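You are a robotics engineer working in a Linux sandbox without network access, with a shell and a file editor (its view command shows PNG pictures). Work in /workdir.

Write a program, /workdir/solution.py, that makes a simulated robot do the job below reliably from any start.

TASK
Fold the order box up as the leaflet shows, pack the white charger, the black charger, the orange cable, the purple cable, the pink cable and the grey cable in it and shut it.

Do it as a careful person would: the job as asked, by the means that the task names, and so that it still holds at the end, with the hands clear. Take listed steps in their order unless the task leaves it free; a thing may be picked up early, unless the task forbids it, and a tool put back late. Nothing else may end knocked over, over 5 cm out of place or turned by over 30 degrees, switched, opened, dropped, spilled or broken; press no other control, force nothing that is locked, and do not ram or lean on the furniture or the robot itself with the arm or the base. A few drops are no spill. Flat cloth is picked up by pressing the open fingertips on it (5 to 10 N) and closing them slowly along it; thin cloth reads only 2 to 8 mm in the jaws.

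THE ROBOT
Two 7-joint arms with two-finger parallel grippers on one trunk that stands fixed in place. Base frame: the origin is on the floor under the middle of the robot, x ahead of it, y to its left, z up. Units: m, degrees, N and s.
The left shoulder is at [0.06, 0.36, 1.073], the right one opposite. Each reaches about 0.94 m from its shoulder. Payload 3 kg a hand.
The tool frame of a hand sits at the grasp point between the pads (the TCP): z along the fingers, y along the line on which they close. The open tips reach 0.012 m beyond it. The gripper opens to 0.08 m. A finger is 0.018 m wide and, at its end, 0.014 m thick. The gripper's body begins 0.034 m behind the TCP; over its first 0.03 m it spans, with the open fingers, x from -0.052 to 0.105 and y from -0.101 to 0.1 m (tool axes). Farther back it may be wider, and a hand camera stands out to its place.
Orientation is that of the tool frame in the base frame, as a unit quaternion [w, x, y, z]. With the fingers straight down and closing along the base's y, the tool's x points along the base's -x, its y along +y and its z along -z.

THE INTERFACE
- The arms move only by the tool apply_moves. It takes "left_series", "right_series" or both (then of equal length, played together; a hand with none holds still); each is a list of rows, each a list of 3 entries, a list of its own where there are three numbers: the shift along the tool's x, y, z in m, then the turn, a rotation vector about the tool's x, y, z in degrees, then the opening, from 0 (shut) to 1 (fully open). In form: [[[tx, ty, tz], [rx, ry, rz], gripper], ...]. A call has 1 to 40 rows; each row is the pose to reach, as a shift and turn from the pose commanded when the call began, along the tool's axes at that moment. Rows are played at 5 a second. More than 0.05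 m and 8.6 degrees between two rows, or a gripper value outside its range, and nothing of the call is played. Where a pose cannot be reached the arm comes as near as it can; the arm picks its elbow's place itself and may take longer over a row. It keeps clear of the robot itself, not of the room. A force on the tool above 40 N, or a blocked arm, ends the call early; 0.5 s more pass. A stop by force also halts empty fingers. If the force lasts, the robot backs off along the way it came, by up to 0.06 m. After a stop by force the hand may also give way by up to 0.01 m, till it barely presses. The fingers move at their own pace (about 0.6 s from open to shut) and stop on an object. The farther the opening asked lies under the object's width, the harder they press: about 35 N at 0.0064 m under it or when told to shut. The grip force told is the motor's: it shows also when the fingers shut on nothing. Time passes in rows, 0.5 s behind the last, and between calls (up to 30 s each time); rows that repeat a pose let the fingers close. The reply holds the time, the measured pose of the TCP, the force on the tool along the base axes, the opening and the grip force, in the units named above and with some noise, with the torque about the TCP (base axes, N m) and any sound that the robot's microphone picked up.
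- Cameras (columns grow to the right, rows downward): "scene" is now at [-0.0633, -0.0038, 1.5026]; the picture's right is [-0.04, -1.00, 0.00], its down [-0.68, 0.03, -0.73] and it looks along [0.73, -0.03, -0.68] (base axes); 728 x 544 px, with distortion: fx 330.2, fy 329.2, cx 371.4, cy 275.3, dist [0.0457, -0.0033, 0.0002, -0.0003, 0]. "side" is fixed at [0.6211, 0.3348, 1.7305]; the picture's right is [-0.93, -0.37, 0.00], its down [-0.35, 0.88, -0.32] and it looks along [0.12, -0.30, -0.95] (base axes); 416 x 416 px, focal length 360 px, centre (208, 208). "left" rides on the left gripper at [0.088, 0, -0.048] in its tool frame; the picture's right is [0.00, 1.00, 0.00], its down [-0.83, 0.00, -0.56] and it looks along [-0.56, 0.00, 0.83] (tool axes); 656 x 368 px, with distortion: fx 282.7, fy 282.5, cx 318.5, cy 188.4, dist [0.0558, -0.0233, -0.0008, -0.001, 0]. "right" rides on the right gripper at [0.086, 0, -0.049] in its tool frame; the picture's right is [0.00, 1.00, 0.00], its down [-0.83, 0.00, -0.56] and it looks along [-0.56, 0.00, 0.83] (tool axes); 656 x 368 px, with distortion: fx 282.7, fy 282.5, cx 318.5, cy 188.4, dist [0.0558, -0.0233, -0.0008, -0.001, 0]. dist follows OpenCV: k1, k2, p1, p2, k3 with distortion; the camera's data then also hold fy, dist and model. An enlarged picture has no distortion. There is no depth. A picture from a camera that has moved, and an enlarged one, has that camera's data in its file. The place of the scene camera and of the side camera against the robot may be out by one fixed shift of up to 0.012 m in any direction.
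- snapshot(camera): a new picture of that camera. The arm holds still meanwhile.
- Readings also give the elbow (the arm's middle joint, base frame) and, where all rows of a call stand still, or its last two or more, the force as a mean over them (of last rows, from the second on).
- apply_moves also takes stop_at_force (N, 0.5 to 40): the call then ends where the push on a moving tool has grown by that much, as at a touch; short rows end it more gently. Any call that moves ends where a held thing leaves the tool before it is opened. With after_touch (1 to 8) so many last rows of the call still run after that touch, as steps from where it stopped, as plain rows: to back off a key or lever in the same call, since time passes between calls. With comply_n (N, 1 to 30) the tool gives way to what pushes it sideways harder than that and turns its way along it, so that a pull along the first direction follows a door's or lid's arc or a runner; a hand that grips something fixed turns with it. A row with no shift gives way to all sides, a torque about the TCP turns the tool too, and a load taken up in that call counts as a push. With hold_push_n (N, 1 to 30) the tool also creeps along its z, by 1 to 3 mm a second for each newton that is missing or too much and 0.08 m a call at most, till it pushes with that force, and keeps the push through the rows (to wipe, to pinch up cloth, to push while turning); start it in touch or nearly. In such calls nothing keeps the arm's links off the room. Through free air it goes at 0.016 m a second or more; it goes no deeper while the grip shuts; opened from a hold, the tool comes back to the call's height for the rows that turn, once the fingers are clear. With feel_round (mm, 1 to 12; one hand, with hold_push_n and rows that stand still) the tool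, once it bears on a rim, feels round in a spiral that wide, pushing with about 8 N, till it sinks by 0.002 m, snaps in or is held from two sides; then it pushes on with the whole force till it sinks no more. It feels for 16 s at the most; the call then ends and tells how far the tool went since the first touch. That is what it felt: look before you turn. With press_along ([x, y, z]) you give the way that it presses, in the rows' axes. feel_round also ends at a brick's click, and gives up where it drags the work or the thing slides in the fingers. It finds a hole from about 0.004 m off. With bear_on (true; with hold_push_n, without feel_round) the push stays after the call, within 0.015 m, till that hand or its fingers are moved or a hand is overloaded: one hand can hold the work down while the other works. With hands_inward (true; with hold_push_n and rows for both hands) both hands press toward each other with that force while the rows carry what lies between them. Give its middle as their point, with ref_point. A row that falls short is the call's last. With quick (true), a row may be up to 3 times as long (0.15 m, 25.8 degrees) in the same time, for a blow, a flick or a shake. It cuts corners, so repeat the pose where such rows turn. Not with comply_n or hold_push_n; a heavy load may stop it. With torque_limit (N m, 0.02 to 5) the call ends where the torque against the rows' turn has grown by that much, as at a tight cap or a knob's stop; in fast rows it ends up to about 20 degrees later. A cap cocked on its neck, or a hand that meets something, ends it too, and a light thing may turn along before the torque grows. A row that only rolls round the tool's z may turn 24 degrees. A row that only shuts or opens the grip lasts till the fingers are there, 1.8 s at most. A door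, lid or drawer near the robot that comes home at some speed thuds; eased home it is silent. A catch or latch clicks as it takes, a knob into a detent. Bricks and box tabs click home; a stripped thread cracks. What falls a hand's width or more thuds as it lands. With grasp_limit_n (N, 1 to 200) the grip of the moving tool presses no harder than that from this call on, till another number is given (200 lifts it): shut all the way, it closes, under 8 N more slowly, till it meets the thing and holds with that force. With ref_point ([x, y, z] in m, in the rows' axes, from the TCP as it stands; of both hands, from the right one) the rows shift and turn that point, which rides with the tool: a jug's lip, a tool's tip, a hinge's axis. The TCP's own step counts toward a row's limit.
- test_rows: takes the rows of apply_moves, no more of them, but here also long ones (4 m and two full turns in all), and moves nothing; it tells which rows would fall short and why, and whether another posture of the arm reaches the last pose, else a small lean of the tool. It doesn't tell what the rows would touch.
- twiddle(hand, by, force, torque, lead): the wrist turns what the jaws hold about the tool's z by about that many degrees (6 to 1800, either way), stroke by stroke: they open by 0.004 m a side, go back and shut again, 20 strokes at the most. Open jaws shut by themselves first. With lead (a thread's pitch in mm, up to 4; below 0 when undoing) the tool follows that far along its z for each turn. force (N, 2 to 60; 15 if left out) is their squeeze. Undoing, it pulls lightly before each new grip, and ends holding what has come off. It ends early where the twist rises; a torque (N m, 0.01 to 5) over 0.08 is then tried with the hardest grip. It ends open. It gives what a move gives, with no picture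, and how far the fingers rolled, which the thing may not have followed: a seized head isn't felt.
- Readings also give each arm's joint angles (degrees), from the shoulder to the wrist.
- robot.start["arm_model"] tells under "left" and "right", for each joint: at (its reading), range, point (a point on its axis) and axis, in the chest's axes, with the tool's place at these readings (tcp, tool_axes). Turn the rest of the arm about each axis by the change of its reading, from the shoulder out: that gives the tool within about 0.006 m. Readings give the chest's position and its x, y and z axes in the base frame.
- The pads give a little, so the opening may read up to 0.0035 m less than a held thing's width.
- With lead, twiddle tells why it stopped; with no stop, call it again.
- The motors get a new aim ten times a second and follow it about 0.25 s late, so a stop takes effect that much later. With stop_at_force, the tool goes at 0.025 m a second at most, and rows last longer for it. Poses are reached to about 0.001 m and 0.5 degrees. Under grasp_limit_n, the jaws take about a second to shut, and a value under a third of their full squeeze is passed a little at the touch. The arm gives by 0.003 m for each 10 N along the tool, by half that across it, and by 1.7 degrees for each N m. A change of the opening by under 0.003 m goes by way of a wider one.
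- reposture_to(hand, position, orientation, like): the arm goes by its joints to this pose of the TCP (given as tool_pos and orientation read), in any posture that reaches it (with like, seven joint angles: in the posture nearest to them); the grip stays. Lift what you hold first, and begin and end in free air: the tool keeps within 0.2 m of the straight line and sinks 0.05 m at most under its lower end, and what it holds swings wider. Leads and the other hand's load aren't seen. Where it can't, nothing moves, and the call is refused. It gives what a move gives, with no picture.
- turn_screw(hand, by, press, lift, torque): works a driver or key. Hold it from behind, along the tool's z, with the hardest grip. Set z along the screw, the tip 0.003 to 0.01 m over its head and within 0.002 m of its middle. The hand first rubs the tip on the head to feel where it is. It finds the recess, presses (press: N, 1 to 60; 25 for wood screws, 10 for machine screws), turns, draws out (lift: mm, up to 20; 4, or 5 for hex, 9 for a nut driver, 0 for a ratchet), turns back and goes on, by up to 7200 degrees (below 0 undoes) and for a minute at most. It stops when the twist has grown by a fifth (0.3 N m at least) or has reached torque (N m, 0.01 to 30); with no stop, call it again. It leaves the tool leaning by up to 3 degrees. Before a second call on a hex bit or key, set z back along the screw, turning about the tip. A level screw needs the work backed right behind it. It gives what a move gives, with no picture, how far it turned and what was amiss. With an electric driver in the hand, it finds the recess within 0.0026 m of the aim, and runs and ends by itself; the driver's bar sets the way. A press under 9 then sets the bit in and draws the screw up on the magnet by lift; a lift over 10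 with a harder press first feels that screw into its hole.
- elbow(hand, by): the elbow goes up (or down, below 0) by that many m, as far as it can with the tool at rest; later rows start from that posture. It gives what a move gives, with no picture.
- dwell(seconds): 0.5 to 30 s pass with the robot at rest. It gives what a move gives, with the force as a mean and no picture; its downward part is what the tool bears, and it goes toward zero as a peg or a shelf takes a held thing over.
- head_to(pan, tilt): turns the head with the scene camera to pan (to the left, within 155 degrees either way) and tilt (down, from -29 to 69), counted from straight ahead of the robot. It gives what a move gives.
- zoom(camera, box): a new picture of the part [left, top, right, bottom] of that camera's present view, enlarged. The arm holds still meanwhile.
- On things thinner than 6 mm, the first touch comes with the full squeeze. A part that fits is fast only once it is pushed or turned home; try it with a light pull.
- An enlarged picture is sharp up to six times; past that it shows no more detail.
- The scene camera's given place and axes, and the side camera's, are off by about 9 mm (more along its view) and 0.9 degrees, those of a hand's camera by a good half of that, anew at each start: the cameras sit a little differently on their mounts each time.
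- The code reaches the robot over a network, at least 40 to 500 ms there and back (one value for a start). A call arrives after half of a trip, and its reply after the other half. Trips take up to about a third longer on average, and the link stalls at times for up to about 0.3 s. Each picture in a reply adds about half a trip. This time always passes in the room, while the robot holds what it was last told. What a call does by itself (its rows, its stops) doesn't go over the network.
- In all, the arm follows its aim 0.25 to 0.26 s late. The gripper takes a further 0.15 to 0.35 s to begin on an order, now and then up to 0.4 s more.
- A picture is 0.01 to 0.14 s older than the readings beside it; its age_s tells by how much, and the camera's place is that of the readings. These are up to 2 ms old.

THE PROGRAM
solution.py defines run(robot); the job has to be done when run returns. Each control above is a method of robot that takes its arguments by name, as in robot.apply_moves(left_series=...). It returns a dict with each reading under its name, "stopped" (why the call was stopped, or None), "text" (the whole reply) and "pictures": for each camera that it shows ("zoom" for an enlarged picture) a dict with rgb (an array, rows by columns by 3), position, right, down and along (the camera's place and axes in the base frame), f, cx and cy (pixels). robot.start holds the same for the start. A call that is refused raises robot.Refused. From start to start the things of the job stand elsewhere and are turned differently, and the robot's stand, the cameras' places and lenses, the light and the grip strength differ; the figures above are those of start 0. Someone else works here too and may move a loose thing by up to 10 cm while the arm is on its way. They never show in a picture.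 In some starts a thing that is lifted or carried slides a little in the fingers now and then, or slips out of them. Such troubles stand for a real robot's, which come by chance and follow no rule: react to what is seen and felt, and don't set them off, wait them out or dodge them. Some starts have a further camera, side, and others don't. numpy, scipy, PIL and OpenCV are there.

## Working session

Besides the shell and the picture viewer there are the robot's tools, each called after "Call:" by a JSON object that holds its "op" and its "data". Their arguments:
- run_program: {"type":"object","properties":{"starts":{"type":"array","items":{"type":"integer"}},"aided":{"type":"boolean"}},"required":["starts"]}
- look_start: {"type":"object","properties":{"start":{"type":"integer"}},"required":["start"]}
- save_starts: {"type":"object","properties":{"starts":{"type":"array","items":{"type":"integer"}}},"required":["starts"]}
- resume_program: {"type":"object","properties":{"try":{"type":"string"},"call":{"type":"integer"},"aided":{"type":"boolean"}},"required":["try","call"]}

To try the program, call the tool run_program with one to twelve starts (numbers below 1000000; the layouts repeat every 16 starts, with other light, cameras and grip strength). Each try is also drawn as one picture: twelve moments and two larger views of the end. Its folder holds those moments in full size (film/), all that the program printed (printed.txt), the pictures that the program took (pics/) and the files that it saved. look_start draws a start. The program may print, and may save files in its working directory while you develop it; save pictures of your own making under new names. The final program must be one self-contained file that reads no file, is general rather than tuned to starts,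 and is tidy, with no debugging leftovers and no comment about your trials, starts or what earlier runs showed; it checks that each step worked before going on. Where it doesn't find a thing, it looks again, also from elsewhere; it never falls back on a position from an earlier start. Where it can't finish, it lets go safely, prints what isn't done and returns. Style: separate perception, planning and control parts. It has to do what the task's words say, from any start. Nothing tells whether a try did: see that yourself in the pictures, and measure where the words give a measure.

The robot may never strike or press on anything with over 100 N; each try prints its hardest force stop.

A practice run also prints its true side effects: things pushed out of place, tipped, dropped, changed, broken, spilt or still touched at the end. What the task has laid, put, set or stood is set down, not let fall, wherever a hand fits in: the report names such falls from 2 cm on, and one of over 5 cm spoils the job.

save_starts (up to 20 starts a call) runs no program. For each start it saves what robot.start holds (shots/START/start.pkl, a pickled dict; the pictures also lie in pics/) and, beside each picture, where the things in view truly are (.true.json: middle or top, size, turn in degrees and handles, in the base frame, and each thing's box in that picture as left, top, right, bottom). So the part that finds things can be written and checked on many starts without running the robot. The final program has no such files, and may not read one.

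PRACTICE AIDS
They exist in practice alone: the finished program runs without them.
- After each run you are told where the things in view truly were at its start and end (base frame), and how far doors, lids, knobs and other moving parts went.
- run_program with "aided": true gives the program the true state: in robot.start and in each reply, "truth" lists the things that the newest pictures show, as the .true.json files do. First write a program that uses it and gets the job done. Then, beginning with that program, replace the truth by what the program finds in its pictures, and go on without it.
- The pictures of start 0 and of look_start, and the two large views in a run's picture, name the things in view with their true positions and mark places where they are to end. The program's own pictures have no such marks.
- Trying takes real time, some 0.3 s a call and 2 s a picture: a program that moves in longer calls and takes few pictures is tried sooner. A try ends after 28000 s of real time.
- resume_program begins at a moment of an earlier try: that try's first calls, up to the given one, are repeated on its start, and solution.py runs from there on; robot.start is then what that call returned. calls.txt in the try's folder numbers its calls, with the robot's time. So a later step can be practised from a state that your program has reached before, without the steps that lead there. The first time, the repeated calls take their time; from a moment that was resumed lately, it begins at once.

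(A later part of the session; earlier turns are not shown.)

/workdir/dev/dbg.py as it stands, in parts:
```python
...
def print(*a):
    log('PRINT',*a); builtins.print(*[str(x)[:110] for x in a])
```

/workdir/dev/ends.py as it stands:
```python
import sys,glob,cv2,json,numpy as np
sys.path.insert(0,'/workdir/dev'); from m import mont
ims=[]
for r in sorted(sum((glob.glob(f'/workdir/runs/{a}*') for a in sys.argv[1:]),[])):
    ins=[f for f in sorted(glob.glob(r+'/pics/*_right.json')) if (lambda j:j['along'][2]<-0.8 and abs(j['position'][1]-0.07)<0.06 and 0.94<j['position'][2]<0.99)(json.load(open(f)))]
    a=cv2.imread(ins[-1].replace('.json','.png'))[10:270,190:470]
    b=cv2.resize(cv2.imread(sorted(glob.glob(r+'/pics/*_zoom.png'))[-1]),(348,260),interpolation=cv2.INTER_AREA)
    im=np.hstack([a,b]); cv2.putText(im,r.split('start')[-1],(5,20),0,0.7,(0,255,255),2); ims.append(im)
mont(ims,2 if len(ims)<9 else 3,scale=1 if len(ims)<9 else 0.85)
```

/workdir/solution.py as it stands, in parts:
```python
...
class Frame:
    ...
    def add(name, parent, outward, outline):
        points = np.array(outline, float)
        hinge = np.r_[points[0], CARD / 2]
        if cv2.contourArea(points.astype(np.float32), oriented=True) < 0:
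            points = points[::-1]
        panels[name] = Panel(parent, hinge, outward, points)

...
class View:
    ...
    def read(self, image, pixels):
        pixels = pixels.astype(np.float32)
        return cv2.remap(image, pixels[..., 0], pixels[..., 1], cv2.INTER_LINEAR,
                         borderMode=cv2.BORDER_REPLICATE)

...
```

View /tmp/a.png

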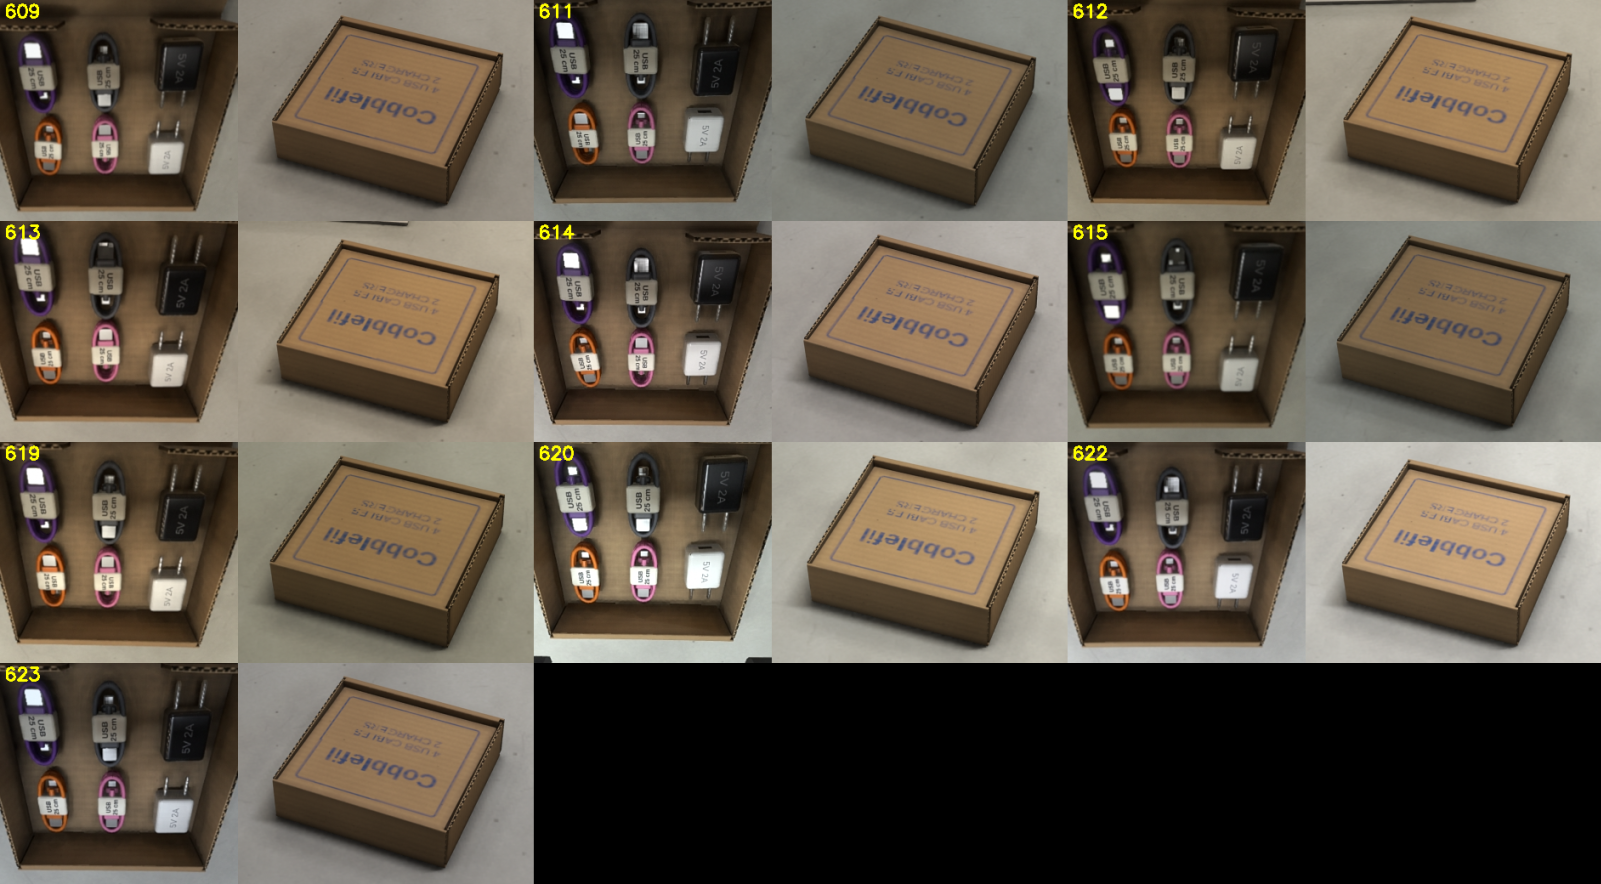

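```bash
cd /workdir && python3 - <<'EOF'
import ast,re
s=open('solution.py').read(); t=ast.parse(s); names=set()
for n in ast.walk(t):
    if isinstance(n,(ast.FunctionDef,ast.ClassDef)): names.add(n.name)
    elif isinstance(n,ast.Name) and isinstance(n.ctx,ast.Store): names.add(n.id)
    elif isinstance(n,ast.alias): names.add(n.asname or n.name)
print('unused:',[n for n in names if len(re.findall(r'\b'+n+r'\b',s))<2])
EOF
```

```text
unused: ['FLAP_LENGTH']
```

Call:
{"op": "run_program", "data": {"starts": [704,706,712,713,714,717]}}

```text
start 704: the program ran to its end; ended at 709 s after 300 calls; force stops 0; side effects: none; picture: runs/085_start704/film.png
truly, at the start (base frame, m): order box middle [0.697, 0.087, 0.741], turned 17.0 degrees; white charger middle [0.812, -0.158, 0.752], turned -73.0 degrees; order box inside top [0.697, 0.089, 0.743], turned 17.0 degrees; black charger middle [0.664, -0.298, 0.752], turned -172.0 degrees; orange cable middle [0.587, -0.272, 0.749], turned -72.0 degrees; purple cable middle [0.751, -0.308, 0.749], turned 64.0 degrees; pink cable middle [0.883, -0.32, 0.749], turned 123.0 degrees; grey cable middle [0.719, -0.163, 0.749], turned -174.0 degrees; order box left side middle [0.586, 0.054, 0.741], turned to 0.0 degrees (shut 90.0, open 0.0); order box left back ear middle [0.553, 0.16, 0.741], turned to 0.0 degrees (shut 90.0, open 0.0); order box left front ear middle [0.618, -0.054, 0.741], turned to -0.0 degrees (shut 90.0, open 0.0); order box left lid wing middle [0.531, 0.268, 0.741], turned to 0.0 degrees (shut 90.0, open 0.0); order box back wall middle [0.665, 0.194, 0.741], turned to -0.0 degrees (shut 90.0, open 0.0); order box front wall middle [0.73, -0.02, 0.741], turned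 to -0.0 degrees (shut 90.0, open 0.0); order box wall top middle [0.738, -0.047, 0.741], turned to -0.0 degrees (shut 90.0, open 0.0); order box lid middle [0.634, 0.296, 0.741], turned to 0.0 degrees (shut 90.0, open 0.0)
truly, at the end (base frame, m): order box middle [0.679, 0.036, 0.741], turned 69.0 degrees; white charger middle [0.736, 0.077, 0.755], turned -20.0 degrees; order box inside top [0.678, 0.037, 0.743], turned 69.0 degrees; black charger middle [0.662, 0.105, 0.755], turned 158.0 degrees; orange cable middle [0.693, -0.033, 0.752], turned -22.0 degrees; purple cable middle [0.619, -0.005, 0.752], turned -21.0 degrees; pink cable middle [0.714, 0.02, 0.752], turned 159.0 degrees; grey cable middle [0.641, 0.048, 0.752], turned 160.0 degrees
truly, parts that move: order box left side turns from 90 (shut) to 0 (open) degrees: 0 at the start, -0.1 to 89.5 on the way, 89.5 at the end; order box left back ear turns from 90 (shut) to 0 (open) degrees: 0 at the start, -1.2 to 134.6 on the way, 90.4 at the end; order box left front ear turns from 90 (shut) to 0 (open) degrees: -0 at the start, -1.2 to 132.1 on the way, 89.6 at the end; order box left lid wing turns from 90 (shut) to 0 (open) degrees: 0 at the start, -0.1 to 99.4 on the way, 87.9 at the end; order box back wall turns from 90 (shut) to 0 (open) degrees: -0 at the start, -0.7 to 90.5 on the way, 90.4 at the end; order box front wall turns from 90 (shut) to 0 (open) degrees: -0 at the start, -0 to 90 on the way, 89.6 at the end; order box wall top turns from 90 (shut) to 0 (open) degrees: -0 at the start, -0.2 to 80.3 on the way, 77.2 at the end; order box lid turns from 90 (shut) to 0 (open) degrees: 0 at the start, 0 to 92 on the way, 92 at the end
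Trouble while trying to pack the grey cable: stopped in row 10 (right hand): the held thing left the tool; the commanded pose is now the measured one.
The box is folded, packed and shut.

start 706: the program ran to its end; ended at 667 s after 277 calls; force stops 0; side effects: none; picture: runs/085_start706/film.png
truly, at the start (base frame, m): order box middle [0.726, 0.013, 0.741], turned 8.0 degrees; white charger middle [0.91, -0.201, 0.752], turned -64.0 degrees; order box inside top [0.725, 0.014, 0.743], turned 8.0 degrees; black charger middle [0.62, -0.296, 0.752], turned -2.0 degrees; orange cable middle [0.661, -0.453, 0.749], turned -118.0 degrees; purple cable middle [0.867, -0.306, 0.749], turned -79.0 degrees; pink cable middle [0.776, -0.293, 0.749], turned 168.0 degrees; grey cable middle [0.639, -0.378, 0.749], turned 163.0 degrees; order box left side middle [0.61, -0.004, 0.741], turned to 0.0 degrees (shut 90.0, open 0.0); order box left back ear middle [0.595, 0.106, 0.741], turned to 0.0 degrees (shut 90.0, open 0.0); order box left front ear middle [0.626, -0.115, 0.741], turned to -0.0 degrees (shut 90.0, open 0.0); order box back wall middle [0.71, 0.123, 0.741], turned to -0.0 degrees (shut 90.0, open 0.0); order box front wall middle [0.742, -0.098, 0.741], turned to -0.0 degrees (shut 90.0, open 0.0); order box left lid wing middle [0.589, 0.217, 0.741], turned to 0.0 degrees (shut 90.0, open 0.0); order box wall top middle [0.746, -0.126, 0.741], turned to -0.0 degrees (shut 90.0, open 0.0); order box inner wall middle [0.75, -0.154, 0.741], turned to -0.0 degrees (shut 90.0, open 0.0)
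truly, at the end (base frame, m): order box middle [0.685, 0.034, 0.741], turned 70.0 degrees; white charger middle [0.741, 0.078, 0.755], turned -17.0 degrees; order box inside top [0.683, 0.035, 0.743], turned 70.0 degrees; black charger middle [0.665, 0.105, 0.755], turned -17.0 degrees; orange cable middle [0.701, -0.035, 0.752], turned 160.0 degrees; purple cable middle [0.626, -0.011, 0.752], turned -17.0 degrees; pink cable middle [0.718, 0.019, 0.752], turned 160.0 degrees; grey cable middle [0.644, 0.046, 0.752], turned 161.0 degrees; bench brush middle [0.275, 0.925, 0.797], turned 0.0 degrees
truly, parts that move: order box left side turns from 90 (shut) to 0 (open) degrees: 0 at the start, -0.1 to 89.3 on the way, 89.3 at the end; order box left back ear turns from 90 (shut) to 0 (open) degrees: 0 at the start, -2.5 to 134.4 on the way, 89.8 at the end; order box left front ear turns from 90 (shut) to 0 (open) degrees: -0 at the start, -2.5 to 132.5 on the way, 89.6 at the end; order box back wall turns from 90 (shut) to 0 (open) degrees: -0 at the start, -0.9 to 90.5 on the way, 90.3 at the end; order box front wall turns from 90 (shut) to 0 (open) degrees: -0 at the start, -0.5 to 90.7 on the way, 89.6 at the end; order box left lid wing turns from 90 (shut) to 0 (open) degrees: 0 at the start, 0 to 100.2 on the way, 87.8 at the end; order box wall top turns from 90 (shut) to 0 (open) degrees: -0 at the start, -0.2 to 79.9 on the way, 76.5 at the end; order box inner wall turns from 90 (shut) to 0 (open) degrees: -0 at the start, -0 to 114.1 on the way, 102.5 at the end
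The box is folded, packed and shut.

start 712: the program ran to its end; ended at 742 s after 308 calls; force stops 0; side effects: none; picture: runs/085_start712/film.png
truly, at the start (base frame, m): order box middle [0.739, 0.256, 0.741], turned 6.0 degrees; white charger middle [0.845, -0.028, 0.752], turned -156.0 degrees; order box inside top [0.738, 0.258, 0.743], turned 6.0 degrees; black charger middle [0.852, -0.122, 0.752], turned 28.0 degrees; orange cable middle [0.593, 0.049, 0.749], turned -165.0 degrees; purple cable middle [0.633, -0.176, 0.749], turned -63.0 degrees; pink cable middle [0.649, -0.044, 0.749], turned 163.0 degrees; grey cable middle [0.745, -0.242, 0.749], turned 165.0 degrees; order box left side middle [0.623, 0.243, 0.741], turned to 0.0 degrees (shut 90.0, open 0.0); order box left back ear middle [0.611, 0.354, 0.741], turned to 0.0 degrees (shut 90.0, open 0.0); order box left front ear middle [0.635, 0.132, 0.741], turned to -0.0 degrees (shut 90.0, open 0.0); order box back wall middle [0.726, 0.367, 0.741], turned to -0.0 degrees (shut 90.0, open 0.0); order box front wall middle [0.751, 0.145, 0.741], turned to -0.0 degrees (shut 90.0, open 0.0); order box left lid wing middle [0.608, 0.465, 0.741], turned to 0.0 degrees (shut 90.0, open 0.0); order box wall top middle [0.754, 0.117, 0.741], turned to -0.0 degrees (shut 90.0, open 0.0); order box inner wall middle [0.757, 0.089, 0.741], turned to -0.0 degrees (shut 90.0, open 0.0)
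truly, at the end (base frame, m): order box middle [0.684, 0.036, 0.741], turned 70.0 degrees; white charger middle [0.735, 0.078, 0.755], turned 159.0 degrees; order box inside top [0.682, 0.036, 0.743], turned 70.0 degrees; black charger middle [0.665, 0.106, 0.755], turned -18.0 degrees; orange cable middle [0.697, -0.035, 0.752], turned 160.0 degrees; purple cable middle [0.625, -0.008, 0.752], turned -20.0 degrees; pink cable middle [0.716, 0.021, 0.752], turned 160.0 degrees; grey cable middle [0.644, 0.046, 0.752], turned 160.0 degrees
truly, parts that move: order box left side turns from 90 (shut) to 0 (open) degrees: 0 at the start, -0.1 to 89.4 on the way, 89.4 at the end; order box left back ear turns from 90 (shut) to 0 (open) degrees: 0 at the start, -4.1 to 132.4 on the way, 89.9 at the end; order box left front ear turns from 90 (shut) to 0 (open) degrees: -0 at the start, -4.1 to 132.9 on the way, 89.6 at the end; order box back wall turns from 90 (shut) to 0 (open) degrees: -0 at the start, -0.8 to 90.5 on the way, 90.4 at the end; order box front wall turns from 90 (shut) to 0 (open) degrees: -0 at the start, -0.2 to 90.5 on the way, 89.5 at the end; order box left lid wing turns from 90 (shut) to 0 (open) degrees: 0 at the start, -0.1 to 99.9 on the way, 87.9 at the end; order box wall top turns from 90 (shut) to 0 (open) degrees: -0 at the start, -0.2 to 80.9 on the way, 77.7 at the end; order box inner wall turns from 90 (shut) to 0 (open) degrees: -0 at the start, -0 to 114.8 on the way, 101.3 at the end
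The box is folded, packed and shut.

start 713: the program ran to its end; ended at 809 s after 340 calls; force stops 0; side effects: none; picture: runs/085_start713/film.png
truly, at the start (base frame, m): order box middle [0.695, 0.227, 0.741], turned -22.0 degrees; white charger middle [0.816, -0.101, 0.752], turned -56.0 degrees; order box inside top [0.696, 0.228, 0.743], turned -22.0 degrees; black charger middle [0.613, -0.188, 0.752], turned 154.0 degrees; orange cable middle [0.852, 0.0, 0.749], turned 84.0 degrees; purple cable middle [0.648, -0.05, 0.749], turned 171.0 degrees; pink cable middle [0.841, -0.229, 0.749], turned 25.0 degrees; grey cable middle [0.561, 0.004, 0.749], turned 110.0 degrees; order box left front ear middle [0.545, 0.165, 0.741], turned to -0.0 degrees (shut 90.0, open 0.0); order box left side middle [0.587, 0.27, 0.741], turned to 0.0 degrees (shut 90.0, open 0.0); order box left back ear middle [0.628, 0.373, 0.741], turned to 0.0 degrees (shut 90.0, open 0.0); order box front wall middle [0.654, 0.123, 0.741], turned to -0.0 degrees (shut 90.0, open 0.0); order box wall top middle [0.643, 0.096, 0.741], turned to -0.0 degrees (shut 90.0, open 0.0); order box inner wall middle [0.633, 0.07, 0.741], turned to -0.0 degrees (shut 90.0, open 0.0); order box back wall middle [0.736, 0.331, 0.741], turned to -0.0 degrees (shut 90.0, open 0.0); order box left lid wing middle [0.678, 0.472, 0.741], turned to 0.0 degrees (shut 90.0, open 0.0)
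truly, at the end (base frame, m): order box middle [0.684, 0.034, 0.741], turned 69.0 degrees; white charger middle [0.737, 0.075, 0.755], turned 160.0 degrees; order box inside top [0.682, 0.035, 0.743], turned 69.0 degrees; black charger middle [0.664, 0.105, 0.755], turned 160.0 degrees; orange cable middle [0.698, -0.036, 0.752], turned -21.0 degrees; purple cable middle [0.621, -0.008, 0.752], turned 159.0 degrees; pink cable middle [0.717, 0.017, 0.752], turned -20.0 degrees; grey cable middle [0.644, 0.045, 0.752], turned -20.0 degrees
truly, parts that move: order box left front ear turns from 90 (shut) to 0 (open) degrees: -0 at the start, -2.9 to 134.3 on the way, 89.6 at the end; order box left side turns from 90 (shut) to 0 (open) degrees: 0 at the start, -0.1 to 89.4 on the way, 89.4 at the end; order box left back ear turns from 90 (shut) to 0 (open) degrees: 0 at the start, -2.9 to 131.8 on the way, 89.9 at the end; order box front wall turns from 90 (shut) to 0 (open) degrees: -0 at the start, -0 to 90.3 on the way, 89.6 at the end; order box wall top turns from 90 (shut) to 0 (open) degrees: -0 at the start, -0.2 to 80.8 on the way, 77.5 at the end; order box inner wall turns from 90 (shut) to 0 (open) degrees: -0 at the start, -0 to 115.1 on the way, 101.5 at the end; order box back wall turns from 90 (shut) to 0 (open) degrees: -0 at the start, -1 to 90.5 on the way, 90.4 at the end; order box left lid wing turns from 90 (shut) to 0 (open) degrees: 0 at the start, -0.1 to 104.1 on the way, 87.9 at the end
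Trouble while trying to make room: the pink cable is not in the fingers.
The box is folded, packed and shut.

start 714: the program ran to its end; ended at 646 s after 276 calls; force stops 0; side effects: none; picture: runs/085_start714/film.png
truly, at the start (base frame, m): order box middle [0.681, -0.045, 0.741], turned 0.0 degrees; white charger middle [0.688, -0.299, 0.752], turned 118.0 degrees; order box inside top [0.681, -0.043, 0.743], turned 0.0 degrees; black charger middle [0.863, -0.127, 0.752], turned -135.0 degrees; orange cable middle [0.602, -0.295, 0.749], turned -178.0 degrees; purple cable middle [0.838, -0.322, 0.749], turned 174.0 degrees; pink cable middle [0.866, -0.239, 0.749], turned -148.0 degrees; grey cable middle [0.668, -0.451, 0.749], turned 83.0 degrees; order box left back ear middle [0.564, 0.066, 0.741], turned to 0.0 degrees (shut 90.0, open 0.0); order box left side middle [0.564, -0.045, 0.741], turned to 0.0 degrees (shut 90.0, open 0.0); order box back wall middle [0.68, 0.067, 0.741], turned to -0.0 degrees (shut 90.0, open 0.0); order box left lid wing middle [0.573, 0.176, 0.741], turned to 0.0 degrees (shut 90.0, open 0.0); order box lid middle [0.68, 0.173, 0.741], turned to 0.0 degrees (shut 90.0, open 0.0); order box left front ear middle [0.565, -0.158, 0.741], turned to -0.0 degrees (shut 90.0, open 0.0); order box front wall middle [0.681, -0.157, 0.741], turned to -0.0 degrees (shut 90.0, open 0.0); order box right back ear middle [0.797, 0.067, 0.741], turned to 0.0 degrees (shut 90.0, open 0.0)
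truly, at the end (base frame, m): order box middle [0.678, 0.036, 0.741], turned 69.0 degrees; white charger middle [0.73, 0.079, 0.755], turned 159.0 degrees; order box inside top [0.676, 0.037, 0.743], turned 69.0 degrees; black charger middle [0.656, 0.105, 0.755], turned 159.0 degrees; orange cable middle [0.689, -0.032, 0.752], turned 159.0 degrees; purple cable middle [0.616, -0.006, 0.752], turned 159.0 degrees; pink cable middle [0.709, 0.021, 0.752], turned 159.0 degrees; grey cable middle [0.637, 0.048, 0.752], turned 159.0 degrees
truly, parts that move: order box left back ear turns from 90 (shut) to 0 (open) degrees: 0 at the start, -0.5 to 134 on the way, 89.8 at the end; order box left side turns from 90 (shut) to 0 (open) degrees: 0 at the start, -0.1 to 89.3 on the way, 89.3 at the end; order box back wall turns from 90 (shut) to 0 (open) degrees: -0 at the start, -0.5 to 90.5 on the way, 90.3 at the end; order box left lid wing turns from 90 (shut) to 0 (open) degrees: 0 at the start, 0 to 96.2 on the way, 87.8 at the end; order box lid turns from 90 (shut) to 0 (open) degrees: 0 at the start, 0 to 91.2 on the way, 91.2 at the end; order box left front ear turns from 90 (shut) to 0 (open) degrees: -0 at the start, -0.5 to 136.2 on the way, 89.6 at the end; order box front wall turns from 90 (shut) to 0 (open) degrees: -0 at the start, -0 to 90 on the way, 89.6 at the end; order box right back ear turns from 90 (shut) to 0 (open) degrees: 0 at the start, -3.2 to 131.5 on the way, 90.3 at the end
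The box is folded, packed and shut.

start 717: the program ran to its end; ended at 915 s after 317 calls; force stops 0; side effects: none; picture: runs/085_start717/film.png
truly, at the start (base frame, m): order box middle [0.679, 0.165, 0.741], turned 25.0 degrees; white charger middle [0.825, -0.024, 0.752], turned 155.0 degrees; order box inside top [0.678, 0.167, 0.743], turned 25.0 degrees; black charger middle [0.883, -0.102, 0.752], turned -139.0 degrees; orange cable middle [0.657, -0.086, 0.749], turned 162.0 degrees; purple cable middle [0.673, -0.197, 0.749], turned -159.0 degrees; pink cable middle [0.586, -0.206, 0.749], turned 110.0 degrees; grey cable middle [0.796, -0.274, 0.749], turned -61.0 degrees; order box left back ear middle [0.526, 0.217, 0.741], turned to 0.0 degrees (shut 90.0, open 0.0); order box left side middle [0.573, 0.116, 0.741], turned to 0.0 degrees (shut 90.0, open 0.0); order box left lid wing middle [0.489, 0.321, 0.741], turned to 0.0 degrees (shut 90.0, open 0.0); order box left front ear middle [0.621, 0.014, 0.741], turned to -0.0 degrees (shut 90.0, open 0.0); order box back wall middle [0.631, 0.267, 0.741], turned to -0.0 degrees (shut 90.0, open 0.0); order box inner wall middle [0.75, 0.013, 0.741], turned to -0.0 degrees (shut 90.0, open 0.0); order box lid middle [0.586, 0.363, 0.741], turned to -0.0 degrees (shut 90.0, open 0.0); order box wall top middle [0.738, 0.038, 0.741], turned to -0.0 degrees (shut 90.0, open 0.0)
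truly, at the end (base frame, m): order box middle [0.678, 0.039, 0.741], turned 70.0 degrees; white charger middle [0.732, 0.082, 0.755], turned 160.0 degrees; order box inside top [0.677, 0.039, 0.743], turned 70.0 degrees; black charger middle [0.66, 0.109, 0.755], turned 161.0 degrees; orange cable middle [0.691, -0.033, 0.752], turned -22.0 degrees; purple cable middle [0.619, -0.004, 0.752], turned 161.0 degrees; pink cable middle [0.714, 0.023, 0.752], turned 161.0 degrees; grey cable middle [0.637, 0.05, 0.752], turned -19.0 degrees
truly, parts that move: order box left back ear turns from 90 (shut) to 0 (open) degrees: 0 at the start, -0.6 to 132.2 on the way, 89.9 at the end; order box left side turns from 90 (shut) to 0 (open) degrees: 0 at the start, 0 to 89.4 on the way, 89.4 at the end; order box left lid wing turns from 90 (shut) to 0 (open) degrees: 0 at the start, 0 to 101.2 on the way, 87.9 at the end; order box left front ear turns from 90 (shut) to 0 (open) degrees: -0 at the start, -0.6 to 135 on the way, 89.6 at the end; order box back wall turns from 90 (shut) to 0 (open) degrees: -0 at the start, -0.9 to 90.5 on the way, 90.4 at the end; order box inner wall turns from 90 (shut) to 0 (open) degrees: -0 at the start, -0 to 115.5 on the way, 102.3 at the end; order box lid turns from 90 (shut) to 0 (open) degrees: -0 at the start, -0 to 91.9 on the way, 91.9 at the end; order box wall top turns from 90 (shut) to 0 (open) degrees: -0 at the start, -0.2 to 80.6 on the way, 76.6 at the end
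Trouble while trying to make room: the white charger is not in the fingers.
The box is folded, packed and shut.
```

```bash
cd /workdir && python3 dev/ends.py 085_; cat runs/08[45]_*/printed.txt | sed -E 's/Trouble while trying to [^:]*: //; s/row [0-9]+/row/; s/(white|black) charger|(orange|purple|pink|grey) cable/item/' | cut -c1-70 | sort | uniq -c; cmp solution.py /tmp/solution_final_d.py && echo same
```

```text
      1 Not done yet: raise the sides.
     16 The box is folded, packed and shut.
      1 it found no way there; nothing moved.
      1 something lies where the item was to go.
      6 stopped in row (right hand): the held thing left the tool; the command
      1 the fingers met something above the item.
      7 the item is not in the fingers.
same
```

View /tmp/a.png

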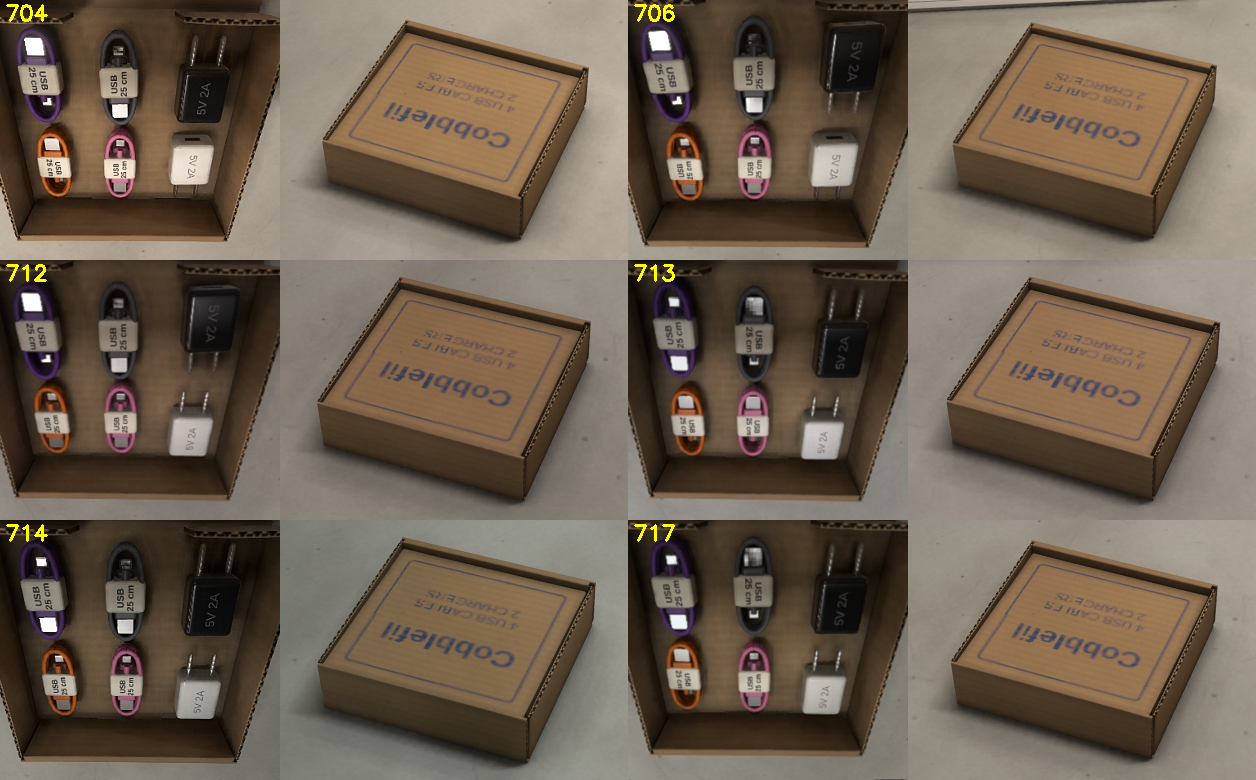

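```bash
cd /workdir && cmp solution.py /tmp/solution_final_d.py && echo identical; python3 -m py_compile solution.py && echo compiles; wc -l solution.py; grep -nE "open\(|pickle|truth|np\.load|imread" solution.py | head
```

```text
identical
compiles
2252 solution.py
```

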